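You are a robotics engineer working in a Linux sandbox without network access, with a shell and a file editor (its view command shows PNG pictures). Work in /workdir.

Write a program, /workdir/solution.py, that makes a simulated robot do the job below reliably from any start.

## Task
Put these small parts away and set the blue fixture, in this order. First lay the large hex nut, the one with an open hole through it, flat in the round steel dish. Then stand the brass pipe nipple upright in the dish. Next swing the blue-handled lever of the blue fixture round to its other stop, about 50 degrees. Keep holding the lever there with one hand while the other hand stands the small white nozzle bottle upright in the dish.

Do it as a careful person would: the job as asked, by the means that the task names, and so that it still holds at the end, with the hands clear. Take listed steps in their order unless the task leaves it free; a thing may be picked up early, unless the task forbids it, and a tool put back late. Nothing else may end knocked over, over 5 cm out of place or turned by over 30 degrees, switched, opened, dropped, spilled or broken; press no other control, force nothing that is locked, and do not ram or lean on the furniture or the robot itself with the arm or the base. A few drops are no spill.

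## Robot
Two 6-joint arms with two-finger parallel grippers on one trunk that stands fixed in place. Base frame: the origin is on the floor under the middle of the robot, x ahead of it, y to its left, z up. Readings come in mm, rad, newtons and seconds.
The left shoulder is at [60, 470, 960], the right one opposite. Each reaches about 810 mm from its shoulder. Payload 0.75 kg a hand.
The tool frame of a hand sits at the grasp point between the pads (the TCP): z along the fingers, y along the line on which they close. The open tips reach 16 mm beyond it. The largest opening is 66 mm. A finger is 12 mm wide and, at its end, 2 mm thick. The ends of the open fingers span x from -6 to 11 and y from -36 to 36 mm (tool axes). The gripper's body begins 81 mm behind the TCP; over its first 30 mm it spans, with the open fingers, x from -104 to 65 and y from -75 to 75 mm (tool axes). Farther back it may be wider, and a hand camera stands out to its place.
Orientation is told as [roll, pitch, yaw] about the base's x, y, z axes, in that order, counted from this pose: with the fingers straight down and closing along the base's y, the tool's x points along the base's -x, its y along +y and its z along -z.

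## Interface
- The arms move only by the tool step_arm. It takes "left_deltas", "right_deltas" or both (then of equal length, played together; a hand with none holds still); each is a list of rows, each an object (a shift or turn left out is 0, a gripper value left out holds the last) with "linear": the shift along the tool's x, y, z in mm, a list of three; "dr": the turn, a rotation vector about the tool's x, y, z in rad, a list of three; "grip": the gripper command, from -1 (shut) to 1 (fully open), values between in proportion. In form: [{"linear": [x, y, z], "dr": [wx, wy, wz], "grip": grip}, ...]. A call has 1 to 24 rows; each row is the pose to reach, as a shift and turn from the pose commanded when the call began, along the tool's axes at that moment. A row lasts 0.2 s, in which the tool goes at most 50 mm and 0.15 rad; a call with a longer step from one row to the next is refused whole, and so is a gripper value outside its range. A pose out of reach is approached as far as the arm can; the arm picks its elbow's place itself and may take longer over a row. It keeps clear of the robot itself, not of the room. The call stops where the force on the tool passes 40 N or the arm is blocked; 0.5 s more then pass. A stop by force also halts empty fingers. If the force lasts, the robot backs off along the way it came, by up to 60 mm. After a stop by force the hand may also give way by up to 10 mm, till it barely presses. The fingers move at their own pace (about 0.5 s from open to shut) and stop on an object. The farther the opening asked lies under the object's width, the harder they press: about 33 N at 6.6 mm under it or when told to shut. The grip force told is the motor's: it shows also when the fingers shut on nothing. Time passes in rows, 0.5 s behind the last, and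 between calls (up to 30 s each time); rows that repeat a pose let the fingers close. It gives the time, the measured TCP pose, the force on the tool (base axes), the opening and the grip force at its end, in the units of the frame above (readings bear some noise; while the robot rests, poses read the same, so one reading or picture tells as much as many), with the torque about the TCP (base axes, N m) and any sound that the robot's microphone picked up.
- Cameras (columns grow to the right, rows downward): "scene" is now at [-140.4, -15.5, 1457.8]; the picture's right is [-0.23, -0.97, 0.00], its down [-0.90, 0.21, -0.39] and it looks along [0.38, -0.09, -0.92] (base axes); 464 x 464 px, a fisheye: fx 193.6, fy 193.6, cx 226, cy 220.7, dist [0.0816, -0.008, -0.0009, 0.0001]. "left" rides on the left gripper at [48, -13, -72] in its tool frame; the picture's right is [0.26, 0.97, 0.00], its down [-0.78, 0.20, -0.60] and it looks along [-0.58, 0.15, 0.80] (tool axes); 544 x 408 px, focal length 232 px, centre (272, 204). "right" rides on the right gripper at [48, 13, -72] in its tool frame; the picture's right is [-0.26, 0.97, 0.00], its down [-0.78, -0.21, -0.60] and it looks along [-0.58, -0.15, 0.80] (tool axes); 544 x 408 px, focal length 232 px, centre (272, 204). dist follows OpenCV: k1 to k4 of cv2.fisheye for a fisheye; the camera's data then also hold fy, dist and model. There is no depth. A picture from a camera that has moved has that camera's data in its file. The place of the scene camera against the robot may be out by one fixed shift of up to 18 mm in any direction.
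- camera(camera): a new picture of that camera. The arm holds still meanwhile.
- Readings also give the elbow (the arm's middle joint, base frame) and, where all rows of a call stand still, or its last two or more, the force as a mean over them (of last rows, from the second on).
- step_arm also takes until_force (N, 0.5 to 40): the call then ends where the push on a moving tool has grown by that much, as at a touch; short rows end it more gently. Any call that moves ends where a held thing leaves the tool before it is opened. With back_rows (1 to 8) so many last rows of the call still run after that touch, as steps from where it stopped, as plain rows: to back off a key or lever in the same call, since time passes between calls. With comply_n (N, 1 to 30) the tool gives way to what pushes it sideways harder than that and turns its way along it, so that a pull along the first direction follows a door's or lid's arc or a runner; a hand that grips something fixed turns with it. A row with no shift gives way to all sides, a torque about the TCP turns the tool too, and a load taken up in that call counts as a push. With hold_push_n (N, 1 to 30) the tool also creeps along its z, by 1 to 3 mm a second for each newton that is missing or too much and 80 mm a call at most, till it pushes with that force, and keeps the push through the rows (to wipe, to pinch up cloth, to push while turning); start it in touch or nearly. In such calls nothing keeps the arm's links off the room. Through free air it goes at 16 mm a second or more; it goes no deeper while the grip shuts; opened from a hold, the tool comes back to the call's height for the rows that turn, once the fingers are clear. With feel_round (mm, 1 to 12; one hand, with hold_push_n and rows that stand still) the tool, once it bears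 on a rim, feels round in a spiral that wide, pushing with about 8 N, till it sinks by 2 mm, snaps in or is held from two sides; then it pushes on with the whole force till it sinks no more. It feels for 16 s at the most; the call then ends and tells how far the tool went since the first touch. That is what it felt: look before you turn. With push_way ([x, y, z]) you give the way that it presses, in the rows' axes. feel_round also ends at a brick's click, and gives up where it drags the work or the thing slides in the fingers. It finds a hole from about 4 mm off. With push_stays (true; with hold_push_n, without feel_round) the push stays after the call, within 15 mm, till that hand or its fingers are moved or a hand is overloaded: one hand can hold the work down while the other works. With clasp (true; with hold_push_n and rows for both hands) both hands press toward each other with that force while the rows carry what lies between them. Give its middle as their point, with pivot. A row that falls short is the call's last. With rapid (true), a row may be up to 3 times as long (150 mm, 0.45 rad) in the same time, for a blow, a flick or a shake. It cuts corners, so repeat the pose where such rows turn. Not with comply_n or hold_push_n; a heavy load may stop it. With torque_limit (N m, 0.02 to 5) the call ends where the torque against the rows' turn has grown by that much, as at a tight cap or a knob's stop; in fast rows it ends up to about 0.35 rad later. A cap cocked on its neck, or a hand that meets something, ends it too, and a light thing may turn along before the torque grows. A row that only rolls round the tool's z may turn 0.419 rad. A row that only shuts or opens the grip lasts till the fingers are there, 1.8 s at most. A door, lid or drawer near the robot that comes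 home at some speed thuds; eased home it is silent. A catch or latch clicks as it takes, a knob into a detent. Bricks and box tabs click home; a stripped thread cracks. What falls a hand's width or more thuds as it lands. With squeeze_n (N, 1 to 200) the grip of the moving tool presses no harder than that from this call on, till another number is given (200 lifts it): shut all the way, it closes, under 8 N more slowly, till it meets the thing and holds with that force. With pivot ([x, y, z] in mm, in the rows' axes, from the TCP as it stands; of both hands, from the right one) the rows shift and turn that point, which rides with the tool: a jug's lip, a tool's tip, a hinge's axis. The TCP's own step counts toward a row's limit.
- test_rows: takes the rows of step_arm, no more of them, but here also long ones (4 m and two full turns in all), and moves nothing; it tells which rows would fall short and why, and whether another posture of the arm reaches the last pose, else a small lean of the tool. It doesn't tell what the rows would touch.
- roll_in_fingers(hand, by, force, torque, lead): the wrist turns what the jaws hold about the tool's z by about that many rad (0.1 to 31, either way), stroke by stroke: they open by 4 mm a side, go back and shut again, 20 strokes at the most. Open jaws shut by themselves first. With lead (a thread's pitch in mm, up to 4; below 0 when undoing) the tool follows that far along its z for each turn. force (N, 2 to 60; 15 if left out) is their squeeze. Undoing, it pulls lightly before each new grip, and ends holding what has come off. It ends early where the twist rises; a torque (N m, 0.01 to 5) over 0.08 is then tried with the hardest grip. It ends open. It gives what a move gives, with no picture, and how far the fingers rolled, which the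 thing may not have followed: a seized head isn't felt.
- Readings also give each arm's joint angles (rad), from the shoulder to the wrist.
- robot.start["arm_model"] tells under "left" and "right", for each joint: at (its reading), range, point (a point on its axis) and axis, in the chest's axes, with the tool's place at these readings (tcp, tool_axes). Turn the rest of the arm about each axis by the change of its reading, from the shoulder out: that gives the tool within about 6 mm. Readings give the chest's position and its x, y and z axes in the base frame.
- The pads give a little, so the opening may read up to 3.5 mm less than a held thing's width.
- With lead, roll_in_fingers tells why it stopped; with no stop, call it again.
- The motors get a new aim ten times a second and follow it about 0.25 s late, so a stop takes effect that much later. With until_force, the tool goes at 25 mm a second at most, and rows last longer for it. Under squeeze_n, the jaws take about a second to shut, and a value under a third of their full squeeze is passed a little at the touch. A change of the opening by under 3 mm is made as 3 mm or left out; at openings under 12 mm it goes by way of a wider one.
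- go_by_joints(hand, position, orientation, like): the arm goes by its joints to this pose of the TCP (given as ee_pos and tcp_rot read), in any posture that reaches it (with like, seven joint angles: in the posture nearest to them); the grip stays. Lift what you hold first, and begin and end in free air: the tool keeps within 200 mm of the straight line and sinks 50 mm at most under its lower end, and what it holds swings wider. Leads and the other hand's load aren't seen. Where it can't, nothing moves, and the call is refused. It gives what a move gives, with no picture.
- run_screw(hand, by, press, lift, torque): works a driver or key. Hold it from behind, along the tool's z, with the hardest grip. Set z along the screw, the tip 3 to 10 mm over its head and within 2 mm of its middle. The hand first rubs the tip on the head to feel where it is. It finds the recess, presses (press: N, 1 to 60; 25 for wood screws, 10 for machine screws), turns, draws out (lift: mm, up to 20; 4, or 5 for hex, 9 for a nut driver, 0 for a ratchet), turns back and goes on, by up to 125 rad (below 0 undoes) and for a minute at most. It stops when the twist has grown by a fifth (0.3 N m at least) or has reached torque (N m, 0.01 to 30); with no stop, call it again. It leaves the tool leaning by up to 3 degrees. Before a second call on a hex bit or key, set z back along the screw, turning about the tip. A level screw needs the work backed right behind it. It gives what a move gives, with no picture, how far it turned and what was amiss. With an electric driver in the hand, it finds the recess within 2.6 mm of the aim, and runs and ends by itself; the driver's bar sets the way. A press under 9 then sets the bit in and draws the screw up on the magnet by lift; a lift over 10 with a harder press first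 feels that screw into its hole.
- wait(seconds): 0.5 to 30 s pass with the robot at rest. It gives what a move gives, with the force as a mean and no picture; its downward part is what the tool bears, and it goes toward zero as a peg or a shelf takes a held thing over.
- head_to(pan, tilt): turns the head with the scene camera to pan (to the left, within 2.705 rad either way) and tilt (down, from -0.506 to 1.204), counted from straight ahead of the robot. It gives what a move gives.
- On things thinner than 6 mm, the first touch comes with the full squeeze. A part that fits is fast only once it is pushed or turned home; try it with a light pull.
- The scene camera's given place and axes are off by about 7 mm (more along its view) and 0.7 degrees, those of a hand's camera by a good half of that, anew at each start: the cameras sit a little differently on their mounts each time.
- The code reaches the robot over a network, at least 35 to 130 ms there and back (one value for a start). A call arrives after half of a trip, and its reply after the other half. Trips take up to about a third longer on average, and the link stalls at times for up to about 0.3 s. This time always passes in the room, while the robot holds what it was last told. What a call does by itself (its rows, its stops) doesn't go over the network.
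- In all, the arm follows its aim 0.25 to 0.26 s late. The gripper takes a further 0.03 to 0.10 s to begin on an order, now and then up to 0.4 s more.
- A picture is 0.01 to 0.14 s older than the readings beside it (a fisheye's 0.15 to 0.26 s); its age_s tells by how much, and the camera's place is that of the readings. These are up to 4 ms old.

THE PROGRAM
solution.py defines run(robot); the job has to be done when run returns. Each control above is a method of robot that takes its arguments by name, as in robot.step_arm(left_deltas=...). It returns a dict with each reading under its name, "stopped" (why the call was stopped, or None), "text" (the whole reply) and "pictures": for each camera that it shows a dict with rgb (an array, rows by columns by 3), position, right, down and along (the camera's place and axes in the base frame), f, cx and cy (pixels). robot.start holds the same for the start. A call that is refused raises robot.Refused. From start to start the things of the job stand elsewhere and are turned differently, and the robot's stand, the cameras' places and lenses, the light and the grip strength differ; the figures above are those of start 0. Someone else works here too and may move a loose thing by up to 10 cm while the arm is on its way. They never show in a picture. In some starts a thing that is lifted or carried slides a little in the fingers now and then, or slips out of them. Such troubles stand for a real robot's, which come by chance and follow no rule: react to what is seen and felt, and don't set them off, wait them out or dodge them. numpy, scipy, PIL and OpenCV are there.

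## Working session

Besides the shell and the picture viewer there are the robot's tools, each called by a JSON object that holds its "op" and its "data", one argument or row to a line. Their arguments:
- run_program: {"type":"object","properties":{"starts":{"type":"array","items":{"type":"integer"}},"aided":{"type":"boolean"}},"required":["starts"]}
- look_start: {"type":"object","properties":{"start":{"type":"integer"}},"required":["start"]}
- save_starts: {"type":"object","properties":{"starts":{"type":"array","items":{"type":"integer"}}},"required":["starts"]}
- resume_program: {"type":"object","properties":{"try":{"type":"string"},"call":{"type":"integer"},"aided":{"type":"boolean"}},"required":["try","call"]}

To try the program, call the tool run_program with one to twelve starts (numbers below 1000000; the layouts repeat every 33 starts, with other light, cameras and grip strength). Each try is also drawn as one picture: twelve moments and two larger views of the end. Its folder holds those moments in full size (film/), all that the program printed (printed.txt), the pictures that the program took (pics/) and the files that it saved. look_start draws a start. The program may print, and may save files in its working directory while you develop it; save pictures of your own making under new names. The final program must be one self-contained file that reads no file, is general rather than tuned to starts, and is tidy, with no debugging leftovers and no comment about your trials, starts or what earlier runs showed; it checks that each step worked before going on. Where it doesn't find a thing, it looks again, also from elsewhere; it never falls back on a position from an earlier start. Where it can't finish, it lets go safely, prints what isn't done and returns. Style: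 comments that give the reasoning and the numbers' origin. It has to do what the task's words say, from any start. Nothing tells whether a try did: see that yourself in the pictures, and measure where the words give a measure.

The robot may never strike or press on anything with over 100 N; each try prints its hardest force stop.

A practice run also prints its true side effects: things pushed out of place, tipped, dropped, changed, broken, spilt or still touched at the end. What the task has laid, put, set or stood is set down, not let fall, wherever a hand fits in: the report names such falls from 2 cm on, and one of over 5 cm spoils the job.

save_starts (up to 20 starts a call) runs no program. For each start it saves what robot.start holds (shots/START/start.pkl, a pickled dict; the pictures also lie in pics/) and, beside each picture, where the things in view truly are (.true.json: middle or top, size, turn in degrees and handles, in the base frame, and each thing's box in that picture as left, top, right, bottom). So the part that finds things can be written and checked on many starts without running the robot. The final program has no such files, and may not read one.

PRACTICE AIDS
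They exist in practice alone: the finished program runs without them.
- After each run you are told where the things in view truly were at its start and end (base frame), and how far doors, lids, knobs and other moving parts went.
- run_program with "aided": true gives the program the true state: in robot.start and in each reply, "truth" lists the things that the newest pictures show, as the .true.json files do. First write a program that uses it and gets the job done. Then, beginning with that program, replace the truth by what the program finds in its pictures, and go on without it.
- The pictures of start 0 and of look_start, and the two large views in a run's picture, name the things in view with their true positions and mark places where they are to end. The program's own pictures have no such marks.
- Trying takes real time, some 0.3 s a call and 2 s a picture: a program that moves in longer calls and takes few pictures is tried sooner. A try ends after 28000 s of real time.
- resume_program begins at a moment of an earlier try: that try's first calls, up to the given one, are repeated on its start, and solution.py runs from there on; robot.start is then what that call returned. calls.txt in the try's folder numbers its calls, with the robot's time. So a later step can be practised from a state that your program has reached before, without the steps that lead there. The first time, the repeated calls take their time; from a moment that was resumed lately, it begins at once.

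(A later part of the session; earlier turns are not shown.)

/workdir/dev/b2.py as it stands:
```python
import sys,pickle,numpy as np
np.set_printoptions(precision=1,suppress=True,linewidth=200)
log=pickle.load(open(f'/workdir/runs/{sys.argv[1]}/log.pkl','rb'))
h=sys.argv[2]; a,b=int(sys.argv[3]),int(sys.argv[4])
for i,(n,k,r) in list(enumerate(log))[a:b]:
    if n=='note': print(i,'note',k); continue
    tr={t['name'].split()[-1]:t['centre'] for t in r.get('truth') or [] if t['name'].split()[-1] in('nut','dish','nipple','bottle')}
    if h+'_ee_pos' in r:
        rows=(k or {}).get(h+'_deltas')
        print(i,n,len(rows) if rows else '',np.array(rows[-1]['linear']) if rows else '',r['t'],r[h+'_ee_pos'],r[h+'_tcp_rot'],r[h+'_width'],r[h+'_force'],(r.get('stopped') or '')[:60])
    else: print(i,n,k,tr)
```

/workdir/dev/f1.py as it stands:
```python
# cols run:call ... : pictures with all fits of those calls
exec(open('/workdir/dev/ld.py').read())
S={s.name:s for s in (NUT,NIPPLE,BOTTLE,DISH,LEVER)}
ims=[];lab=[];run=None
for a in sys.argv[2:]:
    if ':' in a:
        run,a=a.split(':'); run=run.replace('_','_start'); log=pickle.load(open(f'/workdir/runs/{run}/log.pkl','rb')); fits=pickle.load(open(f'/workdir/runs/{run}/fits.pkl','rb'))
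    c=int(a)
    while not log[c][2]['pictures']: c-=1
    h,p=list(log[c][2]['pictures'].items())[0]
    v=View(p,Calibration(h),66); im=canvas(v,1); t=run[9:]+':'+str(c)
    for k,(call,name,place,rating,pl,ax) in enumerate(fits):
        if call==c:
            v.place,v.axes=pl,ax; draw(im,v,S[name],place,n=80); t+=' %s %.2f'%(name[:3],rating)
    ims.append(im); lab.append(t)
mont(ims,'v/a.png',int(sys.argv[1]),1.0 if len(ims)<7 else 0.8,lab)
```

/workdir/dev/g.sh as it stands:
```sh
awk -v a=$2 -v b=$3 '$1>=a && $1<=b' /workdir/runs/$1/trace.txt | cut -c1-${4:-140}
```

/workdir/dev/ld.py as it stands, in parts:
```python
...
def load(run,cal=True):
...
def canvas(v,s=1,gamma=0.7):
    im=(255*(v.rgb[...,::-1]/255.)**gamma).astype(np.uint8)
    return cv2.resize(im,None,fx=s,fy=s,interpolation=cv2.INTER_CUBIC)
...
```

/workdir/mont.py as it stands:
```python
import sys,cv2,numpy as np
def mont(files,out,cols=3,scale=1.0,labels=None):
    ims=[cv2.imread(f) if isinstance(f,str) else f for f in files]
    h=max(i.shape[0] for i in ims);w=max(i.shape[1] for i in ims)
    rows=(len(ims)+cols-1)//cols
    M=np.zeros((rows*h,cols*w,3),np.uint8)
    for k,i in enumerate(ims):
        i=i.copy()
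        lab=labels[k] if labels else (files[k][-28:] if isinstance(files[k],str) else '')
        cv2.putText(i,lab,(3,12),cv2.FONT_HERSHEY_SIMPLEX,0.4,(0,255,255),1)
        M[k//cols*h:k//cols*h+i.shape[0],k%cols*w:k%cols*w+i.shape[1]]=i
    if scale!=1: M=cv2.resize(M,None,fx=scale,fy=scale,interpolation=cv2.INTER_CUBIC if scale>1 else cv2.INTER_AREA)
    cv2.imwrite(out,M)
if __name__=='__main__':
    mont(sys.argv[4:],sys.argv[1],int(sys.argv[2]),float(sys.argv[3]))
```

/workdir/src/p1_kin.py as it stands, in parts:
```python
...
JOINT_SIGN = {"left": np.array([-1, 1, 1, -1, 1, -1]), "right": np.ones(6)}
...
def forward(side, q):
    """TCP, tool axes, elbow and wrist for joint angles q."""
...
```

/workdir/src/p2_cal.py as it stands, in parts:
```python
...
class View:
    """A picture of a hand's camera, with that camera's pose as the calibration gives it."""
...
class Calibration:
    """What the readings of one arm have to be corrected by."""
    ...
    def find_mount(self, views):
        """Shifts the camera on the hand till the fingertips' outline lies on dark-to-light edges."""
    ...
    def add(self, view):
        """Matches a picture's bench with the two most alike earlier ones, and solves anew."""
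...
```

View /workdir/v/a.png

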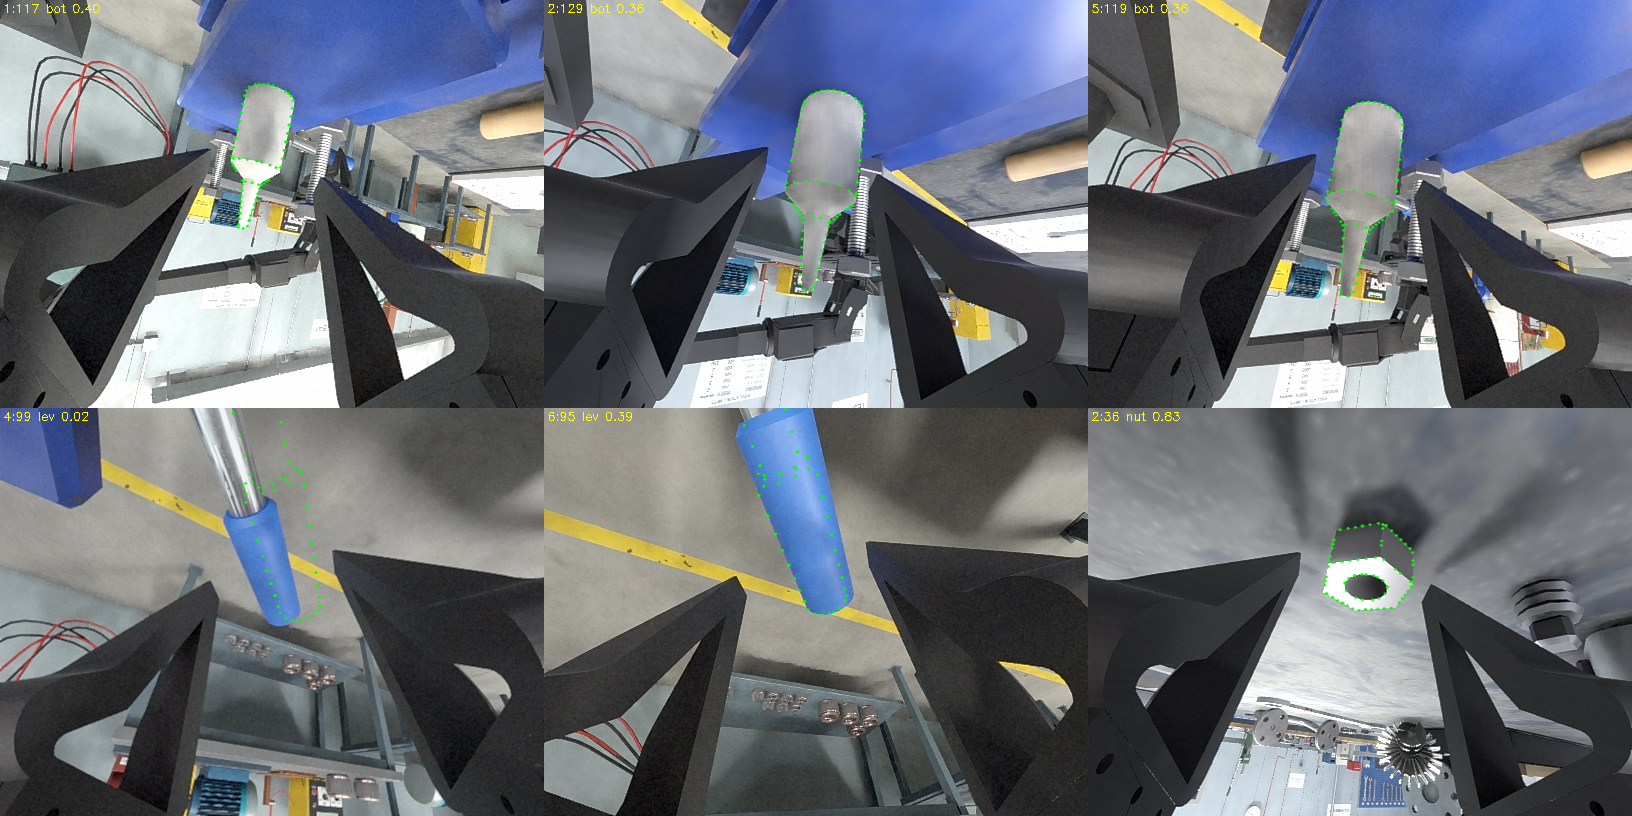

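```bash
cd /workdir; for s in 1 2 3 4 5 6; do grep SURVEY runs/011_start$s/trace.txt | sed 's/array//g; s/np.float64//g' | cut -c1-260; grep sight_lever runs/011_start$s/trace.txt | head -3| cut -c1-120; done; grep -h "camera" runs/011_start4/calls.txt | head -14; python3 dev/f1.py 4 011_4:17 19 21 23 011_6:17 19 21 23
```

```text
27 t50 SURVEY ('left', ([ 0. , -0.1, -0.1, -2.4, -0.2,  0.5]), (881.2), ([3.8, 3.5, 1. ]), [207, 198, 230, 232, 230, 87, 21, 88, 48, 191]) ('right', ([ 0. , -0.3, -0.2,  0.9,  0.5, -4.9]), (880.7), ([-0.8, -5. ,  7. ]), [143, 137, 142])
25 t44   sight_lever lever 0.95 [537.8 -467.6 895.6 | -48 90 0] d [-0.   1.   1.3] true [527.0, -458.0, 896.0] y t 0.0
93 t155   sight_lever lever 0.96 [538.1 -467.2 896.3 | -48 90 0] d [0.3 0.4 0.6] true [527.0, -458.0, 896.0] y t 0.0
95 t157   sight_lever lever 0.89 [537.7 -467.5 895.7 | -48 90 0] d [-0.4 -0.3 -0.6] true [527.0, -458.0, 896.0] y t 0.0
27 t49 SURVEY ('left', ([ 0. ,  0.5, -0.5,  1.3, -1.2,  0.6]), (877.9), ([ 2. , -1.8,  0. ]), [141, 199, 112, 251, 253, 34, 84, 46, 247]) ('right', ([-0. ,  0.1, -0.4, -4.9, -0.7,  4. ]), (877.9), ([1. , 0. , 0.2]), [143, 122, 109])
25 t44   sight_lever lever 0.94 [546.3 -388.3 895.3 | -50 90 0] d [-1.4 -0.5  1.3] true [527.0, -358.0, 896.0] y t 0.0
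105 t173   sight_lever lever 0.94 [546.4 -388.3 895.0 | -50 90 0] d [ 0.1 -0.  -0.4] true [527.0, -358.0, 896.0] y t 0.0
107 t175   sight_lever lever 0.87 [546.0 -387.7 894.5 | -50 90 0] d [-0.4  0.6 -0.5] true [527.0, -358.0, 896.0] y t 0.0
27 t51 SURVEY ('left', ([ 0. , -0.3,  0. , -3.6,  0.8, -2.7]), (881.6), ([-4. , -5.2,  6.8]), [93, 220, 196, 226, 272, 110, 27, 54, 26, 195]) ('right', ([-0. , -0.2, -0.3,  0.1,  0.5, -0.5]), (881.1), ([ 0.2, -3.5,  2.2]), [167, 210, 191])
25 t45   sight_lever lever 0.42 [483.4 -195.0 894.6 | -88 90 0] d [-0.2  3.2 -2.1] true [527.0, -458.0, 896.0] y t 0.0
87 t148   sight_lever lever 0.93 [537.1 -468.4 895.4 | -49 90 0] d [ 5.2 -1.8  0.1] true [527.0, -458.0, 896.0] y t 0.0
89 t150   sight_lever lever 0.88 [537.3 -468.8 895.4 | -49 90 0] d [ 0.2 -0.4  0. ] true [527.0, -458.0, 896.0] y t 0.0
27 t47 SURVEY ('left', ([ 0. , -0.4,  0.9,  0.4, -0.2, -1.1]), (879.3), ([-3. , -0.8, -2.8]), [118, 182, 192, 258, 135, 59, 16, 43, 62, 228]) ('right', ([-0. ,  0.3,  0.7,  6.2, -8. ,  1.2]), (877.4), ([ 0.5, -0.8,  1.5]), [136, 89, 77])
25 t42   sight_lever lever 0.60 [551.3 -266.9 883.9 | -46 90 0] d [-0.5 -5.7 -7.5] true [527.0, -308.0, 896.0] y t 0.0
97 t155   sight_lever lever 0.51 [548.1 -271.7 881.0 | -47 90 0] d [-3.1 -4.8 -2.8] true [527.0, -308.0, 896.0] y t 0.0
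99 t157   sight_lever lever 0.02 [553.3 -269.1 881.2 | -48 90 0] d [5.2 2.6 0.2] true [527.0, -308.0, 896.0] y t 0.0
27 t49 SURVEY ('left', ([ 0. , -0.1,  0.1,  0.1,  1.3,  1.5]), (882.1), ([ 5. , -4. , -0.8]), [74, 159, 150, 239, 228, 37, 66, 38, 304]) ('right', ([-0. , -0.5,  0.1,  0.5,  0.2,  3.3]), (881.7), ([3. , 1. , 5.8]), [149, 126, 109])
25 t44   sight_lever lever 0.92 [535.9 -367.2 894.5 | -48 90 0] d [ 3.3 -0.5 -2.8] true [527.0, -358.0, 896.0] y t 0.0
94 t156   sight_lever lever 0.94 [535.8 -367.9 894.6 | -48 90 0] d [-0.1 -0.6  0.1] true [527.0, -358.0, 896.0] y t 0.0
96 t158   sight_lever lever 0.88 [537.1 -368.0 895.0 | -49 90 0] d [ 1.3 -0.1  0.4] true [527.0, -358.0, 896.0] y t 0.0
27 t47 SURVEY ('left', ([-0. ,  0.2,  0.2,  1.7, -0.3, -2.1]), (879.0), ([ 1.2, -0.8,  1.5]), [90, 155, 151, 254, 207, 39, 43, 42, 256]) ('right', ([ 0. , -2.7,  0.5, -5.8,  5.8, -1.1]), (877.1), ([-5.8,  3.2,  6.2]), [131, 166, 142])
25 t42   sight_lever lever 0.11 [533.6 -430.0 895.2 | -50 90 0] d [-0.6 13.2  1. ] true [527.0, -358.0, 896.0] y t 0.0
93 t151   sight_lever lever 0.57 [526.1 -413.5 896.9 | -48 90 0] d [9.5 0.6 2.8] true [527.0, -358.0, 896.0] y t 0.0
95 t153   sight_lever lever 0.39 [528.7 -413.1 895.7 | -47 90 0] d [ 2.6  0.4 -1.2] true [527.0, -358.0, 896.0] y t 0.0
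2 3.2 s camera
4 5.0 s camera
6 7.1 s camera
8 9.1 s camera
10 11.3 s camera
12 16.9 s camera
14 20.8 s camera
16 26.0 s camera
18 30.6 s camera
20 32.3 s camera
22 34.3 s camera
25 42.2 s camera
27 46.7 s camera
29 53.1 s camera
```

View /workdir/v/a.png

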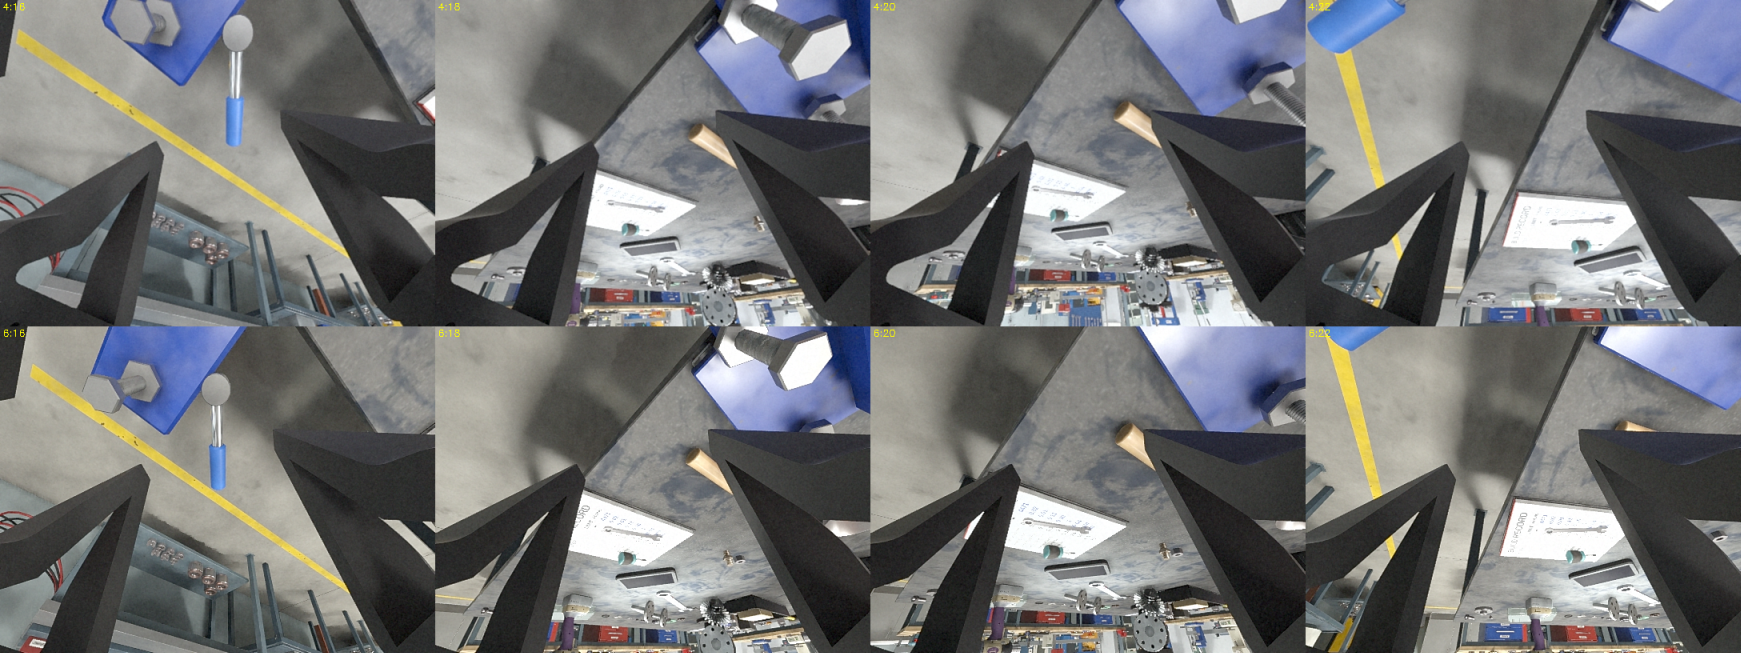

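```bash
cd /workdir; cat > dev/f2.py <<'E'
exec(open('/workdir/dev/ld.py').read())
ims=[]
for run in sys.argv[1:]:
    log=pickle.load(open(f'/workdir/runs/{run}/log.pkl','rb'))
    C=Calibration('right'); C.spread[-1]=2
    V=[View(r['pictures']['right'],C,66) for n,k,r in log if n=='camera' and 'right' in r['pictures']][:4]
    C.find_mount(V)
    for v in V[1:]: C.add(v); print(C.unknowns[:6]*57.3)
    for m in C.matches:
        im=canvas(C.views[m[0]])
        for p in m[1]: cv2.circle(im,(int(p[0]),int(p[1])),2,(0,255,0),-1)
        ims.append(im[:260])
mont(ims,'v/a.png',3,0.8)
E
python3 dev/f2.py 011_start4 011_start6 011_start2
```

```text
[0. 0. 0. 0. 0. 0.]
[ 0.   0.1  0.2  9.5 -3.1  5.5]
[-0.  -0.1  0.5  5.4 -7.5  1.6]
[0. 0. 0. 0. 0. 0.]
[-0.  -2.1 -0.6 -6.7  5.2 -3.4]
[ 0.  -2.8  0.5 -6.1  5.8 -1.2]
[0. 0. 0. 0. 0. 0.]
[-0.   0.3 -0.2 -4.9 -2.   2.7]
[-0.  -0.  -0.5 -4.9 -0.6  4. ]
```

View /workdir/v/a.png

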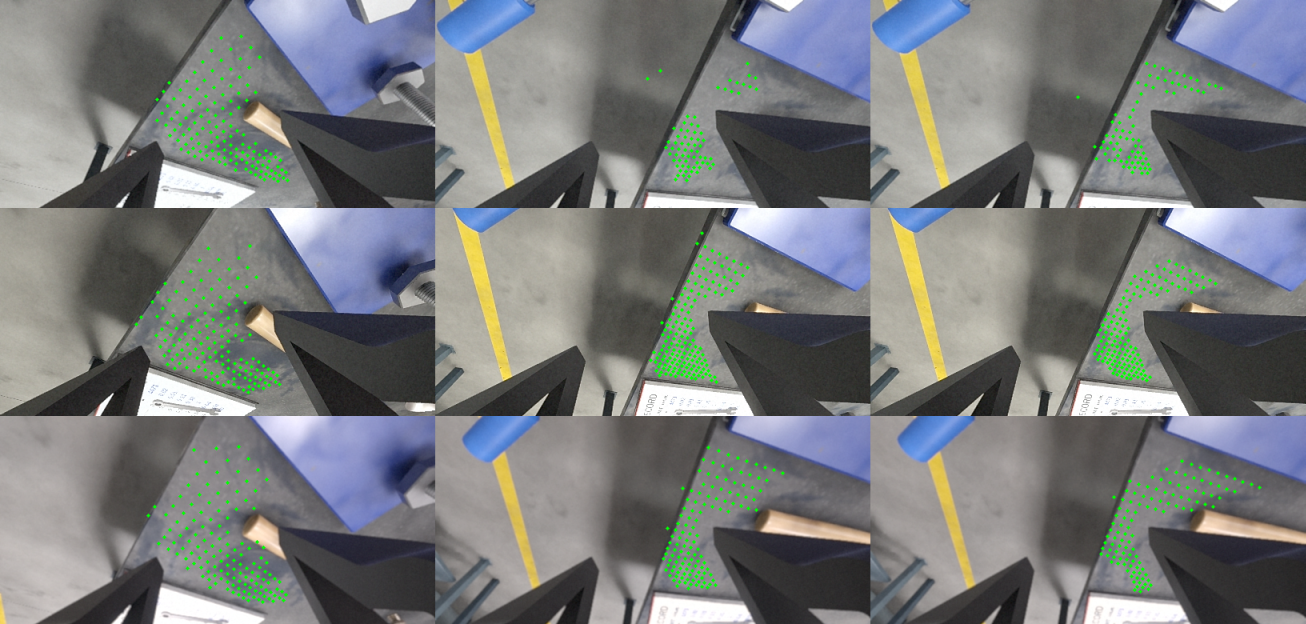

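```bash
cd /workdir; cat > dev/f3.py <<'E'
exec(open('/workdir/dev/ld.py').read())
np.set_printoptions(precision=2)
for run in sys.argv[1:]:
    log=pickle.load(open(f'/workdir/runs/{run}/log.pkl','rb'))
    for h in ('right','left'):
      C=Calibration(h); last=None; n0=0
      for i,(n,k,r) in enumerate(log[:26]):
        if h+'_width' in r and n!='camera': last=np.array(r[h+'_joint angles'])[[0,1,3,4,5,6]]*JOINT_SIGN[h]
        if n=='camera' and h in r['pictures']:
            p=r['pictures'][h]; v=View(p,C,66); print(run,h,i,'age',p.get('age_s'),'q',np.degrees(v.reading).round(0),'moved',np.degrees(v.reading-last))
E
python3 dev/f3.py 011_start4 011_start6 | grep right
```

```text
011_start4 right 16 age 0.078 q [ 21.  23.  46.   1. 111.  56.] moved [-0.08 -0.04  0.27 -0.01 -0.17 -0.03]
011_start4 right 18 age 0.099 q [ 30.  47.  16.   6. 108. -25.] moved [-0.16 -0.87  1.59  0.05 -1.03 -0.14]
011_start4 right 20 age 0.098 q [ 33.  47.  17.   6. 101. -22.] moved [-0.1  -0.66  1.46  0.09 -0.78 -0.11]
011_start4 right 22 age 0.098 q [ 29.  48.  18.   1. 108.  -5.] moved [-0.08 -0.68  1.54  0.07 -0.85  0.01]
011_start4 right 25 age 0.088 q [ 26.  41.  29. -15. 115.  70.] moved [-0.03 -0.23  0.52  0.03 -0.35  0.04]
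011_start6 right 16 age 0.041 q [ 22.  24.  46.   0. 111.  56.] moved [ 0.01  0.23 -0.27 -0.15  0.07  0.01]
011_start6 right 18 age 0.036 q [ 25.  39.  25.   7. 106. -30.] moved [ 0.08  0.35 -0.55 -0.08  0.13  0.05]
011_start6 right 20 age 0.017 q [ 29.  51.  11.   6. 105. -26.] moved [ 0.09 -0.02  0.23 -0.14 -0.26 -0.07]
011_start6 right 22 age 0.032 q [ 24.  41.  23.   2. 106. -10.] moved [ 0.12  0.21 -0.31 -0.15  0.07  0.01]
011_start6 right 25 age 0.029 q [ 6. 23. 66. -1. 83. 57.] moved [ 0.13  0.15 -0.15 -0.22 -0.04  0.17]
```

```bash
cd /workdir; cat > dev/f3.py <<'E'
exec(open('/workdir/dev/ld.py').read())
np.set_printoptions(precision=2)
for run in sys.argv[1:]:
    log=pickle.load(open(f'/workdir/runs/{run}/log.pkl','rb'))
    for h in ('right','left'):
      C=Calibration(h); last=None; D=[]
      for i,(n,k,r) in enumerate(log):
        if h+'_width' in r and n!='camera': last=np.array(r[h+'_joint angles'])[[0,1,3,4,5,6]]*JOINT_SIGN[h]
        if h in r['pictures']:
            p=r['pictures'][h]; v=View(p,C,66); t0,a0,_,_=forward(h,last); t1,a1,_,_=forward(h,v.reading)
            D.append(np.r_[(t1-t0)@a0,np.degrees(Rotation.from_matrix(a0.T@a1).as_rotvec())])
      D=np.array(D); print(run,h,'start',D[0],'mean',D.mean(0),'sd',D.std(0))
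print([k for k in log[2][2]])
E
python3 dev/f3.py 011_start4 011_start6 011_start1 010_start0
```

```text
011_start4 right start [-0.62 -0.64  0.25 -0.08 -0.11  0.09] mean [-0.11 -0.39  0.46 -0.02 -0.06  0.04] sd [0.35 0.48 0.56 0.06 0.11 0.04]
011_start4 left start [ 0.21 -0.13 -0.67 -0.05 -0.03 -0.06] mean [-0.06 -0.43 -0.81 -0.02 -0.03 -0.05] sd [0.48 0.33 0.35 0.04 0.06 0.05]
011_start6 right start [-0.82  0.08  0.57  0.11 -0.12 -0.01] mean [-0.41  0.41  0.67  0.1  -0.09 -0.03] sd [0.45 0.32 0.2  0.02 0.07 0.04]
011_start6 left start [-0.63 -0.62 -0.84  0.15 -0.07 -0.06] mean [-1.14 -0.23 -0.39  0.07 -0.09 -0.15] sd [0.36 0.32 0.4  0.05 0.06 0.06]
011_start1 right start [-0.23 -0.39  0.07 -0.12 -0.17 -0.03] mean [-0.09 -0.24  0.39 -0.05 -0.09  0.01] sd [0.37 0.21 0.37 0.06 0.04 0.08]
011_start1 left start [ 0.19 -0.19 -0.2  -0.07 -0.12 -0.01] mean [-0.51 -0.21 -0.34 -0.06 -0.08 -0.05] sd [0.46 0.38 0.32 0.04 0.06 0.05]
010_start0 right start [ 0.11 -0.31  0.33 -0.08 -0.04 -0.05] mean [-0.14 -0.29  0.5  -0.02 -0.05 -0.  ] sd [0.45 0.26 0.27 0.07 0.06 0.1 ]
010_start0 left start [ 0.4  -0.3  -0.96  0.02 -0.04 -0.13] mean [-0.17 -0.18 -0.47 -0.04 -0.01 -0.12] sd [0.43 0.38 0.36 0.05 0.07 0.06]
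['stopped', 'text', 'taken', 'truth', 'pictures']
```

```bash
cd /workdir; sh dev/g.sh 011_start2 30 50 | grep -v track; python3 dev/b2.py 011_start2 left 35 41 | cut -c1-150; grep -h settle runs/011*/trace.txt | cut -c1-110; grep -h -A2 HOVER runs/011*/trace.txt | grep -v "^--" | cut -c1-100 | head -50
```

```text
30 t59   move [647.9 405.0 1002.9 | 18 23] err [ 0.9  0.7 -0.2] w 66.0
31 t61   grip left 57 -> 57.0 0.1
33 t63   move [671.6 413.2 942.8 | 17 23] err [ 0.9 -0.4  3.2] w 57.0
35 t66   move [688.5 418.4 901.4 | 18 23] err [2.5 1.9 1.2] w 57.0
39 t68   settle left 6.4 [-3.4 -2.3 -4.9] lead [  0.9 -22.7   4.  -13.7  -8.8  -1.7]
39 t68 SETBACK the hand did not get to the nut
41 t70   grip left 57 -> 57.0 0.0
43 t76   move [638.7 422.6 1006.5 | -5 23] err [ 0.6 -2.3  4. ] w 57.0
44 t76 look_at [689.2 418.5 886.8] [639.3 420.3 1010.6 | -5 24]
44 t76   match nut upright 0.70 [689.1 418.6 887.0 | 0 0 -13] true [682.0, 413.0, 888.0] y-103.0 t0 
44 t76 GRASP nut ('[688.3 418.4 902.0 | 17 23]', 32, 'cost 3.8', 'disp 5.5')
45 t79   move [647.4 405.7 1003.3 | 17 23] err [-0.   1.4  0.8] w 57.0
46 t80   grip left 57 -> 57.0 0.1
48 t82   move [671.7 413.1 942.9 | 18 23] err [1.9 0.7 0.3] w 57.0
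50 t85   move [688.4 418.3 901.7 | 17 23] err [-0.2  2.3 -1.5] w 57.0
35 step_arm 9 [-5.2  2.8 43.8] 65.5 [685.2, 417.0, 902.3] [-0.012, -0.382, 0.332] 57.0 [-26.0, 3.7, -1.4] 
36 camera {'camera': 'left'} {'nut': [682.0, 413.0, 888.0], 'dish': [385.0, 279.0, 901.0], 'nipple': [550.0, 393.0, 903.0], 'bottle': [340.0, -100.0, 
37 step_arm 1 [ -2.5  -2.9 -19.9] 66.7 [681.8, 414.5, 897.7] [-0.026, -0.37, 0.33] 57.0 [31.1, -4.4, -1.1] 
38 step_arm 1 [-5.9  1.5 -6.8] 67.5 [681.1, 418.4, 901.4] [-0.003, -0.372, 0.323] 57.0 [-1.1, 1.5, -8.7] 
39 step_arm 1 [10.2 -4.6 22.2] 68.3 [684.4, 413.4, 907.2] [-0.029, -0.377, 0.328] 57.0 [-26.4, 4.0, -2.6] 
40 step_arm 1 [ -4.    0.7 -10.8] 69.1 [685.1, 413.3, 907.0] [-0.033, -0.379, 0.328] 57.0 [5.9, -0.2, -0.6] 
36 t67   settle left 1.6 [-0.7  1.4  0.3] lead [ -0.9 -14.8   5.7  -6.8  -7.6   5.1]
73 t126   settle left 0.9 [ 0.1 -0.4  0.7] lead [  0.2 -20.4  11.4 -13.2 -14.5   0.2]
99 t162   settle right 4.0 [-0.2  2.4 -3.2] lead [  1.3  -6.6   1.1 -12.8   0.7   9.3]
39 t68   settle left 6.4 [-3.4 -2.3 -4.9] lead [  0.9 -22.7   4.  -13.7  -8.8  -1.7]
52 t86   settle left 0.9 [-0.4 -0.8  0.2] lead [  0.4 -29.1  14.  -14.   -9.4  -0.9]
86 t147   settle left 1.2 [ 0.8 -0.8  0.3] lead [  1.6 -16.3  -3.2 -17.9  -2.8   6. ]
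108 t177   settle right 0.5 [-0.5  0.  -0.1] lead [  3.7 -13.8   1.7 -15.8  -6.1   5.5]
36 t67   settle left 1.6 [-0.8 -1.2  0.7] lead [ -0.  -21.    1.1  -5.3  -3.5  -1.5]
66 t116   settle left 0.9 [ 0.3 -0.3  0.8] lead [  0.2 -24.2   0.4 -14.3  -1.9   0.6]
90 t152   settle right 1.5 [ 0.5 -0.   1.4] lead [  2.3 -10.7  -7.2  -5.3   0.6   4.4]
133 t214   settle left 0.6 [-0.6  0.2 -0. ] lead [  2.9 -37.    0.3 -16.1  -6.7  -5.5]
36 t63   settle left 1.5 [ 0.2 -0.4  1.5] lead [  0.5 -25.3   3.4 -10.5  -4.3   6.7]
50 t86   settle left 0.8 [-0.8  0.3 -0.1] lead [ 1.8 -2.2 -4.3 -5.   6.   5.4]
78 t129   settle left 1.7 [ 0.2 -1.4 -0.8] lead [ -2.8 -10.5   8.5   7.7 -10.4  -1.1]
49 t84   settle left 2.3 [-1.8 -0.4 -1.4] lead [ -3.1 -25.9   3.7 -14.6  -4.   -1.8]
74 t126   settle left 2.0 [ 0.3 -1.7  0.9] lead [  1.2 -22.5   2.  -11.4 -11.2  -1.3]
99 t162   settle right 2.0 [ 0.2  0.2 -2. ] lead [  3.  -16.8  -0.9 -17.6  -3.3   6. ]
48 t79   settle left 1.2 [-1.  -0.6  0.3] lead [  1.2 -26.5   8.1 -12.6  -8.4   6.2]
73 t122   settle left 1.8 [-1.4  0.3  1. ] lead [  1.6 -29.5   7.  -26.7 -11.4  23. ]
44 t80 HOVER [378.6 22.4 905.2 | -70 22] cost 4.3
45 t81   move [378.6 22.4 904.2 | -70 22] err [-0.1  1.8  1.8] w 33.1
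46 t82   push [ 0.3 -0.5  0.2] [378.7 23.7 906.2 | -70 23] [0.5, 0.4, 10.3]
81 t139 HOVER [327.5 6.1 929.4 | -60 27] cost 0.0
82 t140   move [327.5 6.1 928.4 | -60 27] err [2.4 1.3 1.9] w 19.6
83 t141   push [ 0.7 -1.  -0. ] [330.6 6.3 930.2 | -60 27] [4.9, -7.4, 10.9]
60 t100 HOVER - False
61 t104   move [418.3 298.3 963.8 | 5 23] err [ 0.4  3.1 -2.5] w 33.2
62 t104   measure_hold nut 0.79 [420.1 301.6 946.0 | 5 -0 -30] d [ 0.2  0.1 -0.2] true [412.0, 298.0
64 t109 HOVER - False
65 t113   move [418.1 298.3 963.7 | 5 23] err [ 1.2  4.1 -3. ] w 33.2
66 t113   measure_hold nut 0.77 [420.6 302.3 944.6 | 5 -0 -30] d [ 0.2  0.1 -0.3] true [413.0, 299.0
68 t115 HOVER [418.2 297.7 907.4 | 5 23] cost 2.6
69 t116   move [418.2 297.7 906.4 | 5 23] err [-0.3 -0.5  0.5] w 33.2
70 t117   push [ 1.3 -0.8  0.6] [419.3 296.5 907.5 | 4 23] [-1.7, -1.3, 10.6]
93 t157 HOVER [391.0 250.3 929.9 | -33 15] cost 0.0
94 t158   move [391.0 250.3 928.9 | -33 15] err [ 0.7 -0.2  2.2] w 19.8
95 t159   push [ 0.9 -0.6 -0.2] [392.6 249.6 930.9 | -33 16] [0.0, -1.5, 12.8]
44 t80 HOVER - False
45 t83   move [373.3 178.1 964.5 | -43 23] err [4.  4.  0.9] w 33.0
46 t83   measure_hold nut 0.66 [377.2 183.4 950.6 | -42 -0 36] d [ 0.2  0.  -1.2] true [385.0, 192.0
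48 t85 HOVER [373.7 178.3 909.1 | -43 23] cost 2.8
49 t86   move [373.7 178.3 908.1 | -43 23] err [2.1 1.4 0.9] w 33.0
50 t87   push [ 1.2  0.1 -0.2] [376.9 179.8 908.8 | -43 23] [2.4, -3.1, 13.5]
73 t127 HOVER [344.5 141.0 931.2 | -34 32] cost 0.1
74 t128   move [344.5 141.0 930.2 | -34 32] err [ 1.7 -0.8  2.7] w 19.2
75 t129   push [ 0.4 -0.9  0.1] [346.6 139.4 932.9 | -34 33] [1.8, -0.5, 13.0]
141 t228 HOVER [322.9 186.9 924.4 | -93 52] cost 5.9
142 t229   move [322.9 186.9 923.4 | -93 52] err [ 5.9 -2.1 15.3] w 26.7
143 t230   push [ 0.2 -0.7  0. ] [329.0 184.1 938.7 | -92 53] [3.9, 3.0, 18.5]
57 t95 HOVER [403.9 434.8 904.9 | -6 0] cost 4.4
58 t96   move [403.9 434.8 903.9 | -6 0] err [0.4 2.1 1.5] w 33.0
59 t97   push [ 0.8  0.6 -0.5] [405.1 437.5 904.9 | -5 1] [5.9, -1.6, 18.9]
85 t139 HOVER [377.3 385.7 931.6 | -14 27] cost 0.0
86 t140   move [377.3 385.7 930.6 | -14 27] err [0.6 0.1 1.6] w 19.9
87 t141   push [ 2.  -0.2 -0.9] [379.9 385.6 931.3 | -14 27] [-0.1, 1.9, 13.0]
56 t93 HOVER [388.5 362.5 909.6 | -18 0] cost 0.4
57 t95   move [388.5 362.5 908.6 | -18 0] err [1.2 1.9 0.7] w 33.1
58 t95   push [ 0.7  0.1 -0.3] [390.4 364.5 909.0 | -18 0] [3.7, 0.4, 19.6]
82 t138 HOVER [363.5 316.1 931.6 | 19 50] cost 0.7
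83 t140   move [363.5 316.1 930.6 | 19 50] err [ 0.6 -0.1  0.5] w 19.4
84 t140   push [ 1.1 -0.   0. ] [365.2 316.0 931.1 | 19 51] [0.9, -1.6, 12.2]
55 t89 HOVER [425.3 383.7 905.8 | -13 23] cost 4.1
56 t90   move [425.3 383.7 904.8 | -13 23] err [-1.   0.5  1.4] w 33.4
57 t91   push [ 1.1 -0.3 -0. ] [425.4 383.9 906.1 | -13 24] [1.4, 1.1, 12.0]
81 t134 HOVER [395.9 337.5 930.2 | 9 48] cost 0.0
82 t135   move [395.9 337.5 929.2 | 9 48] err [-0.6 -0.6  1.4] w 19.5
83 t136   push [ 0.9  0.1 -0.2] [396.3 337.0 930.4 | 9 48] [0.7, -1.2, 10.9]
```

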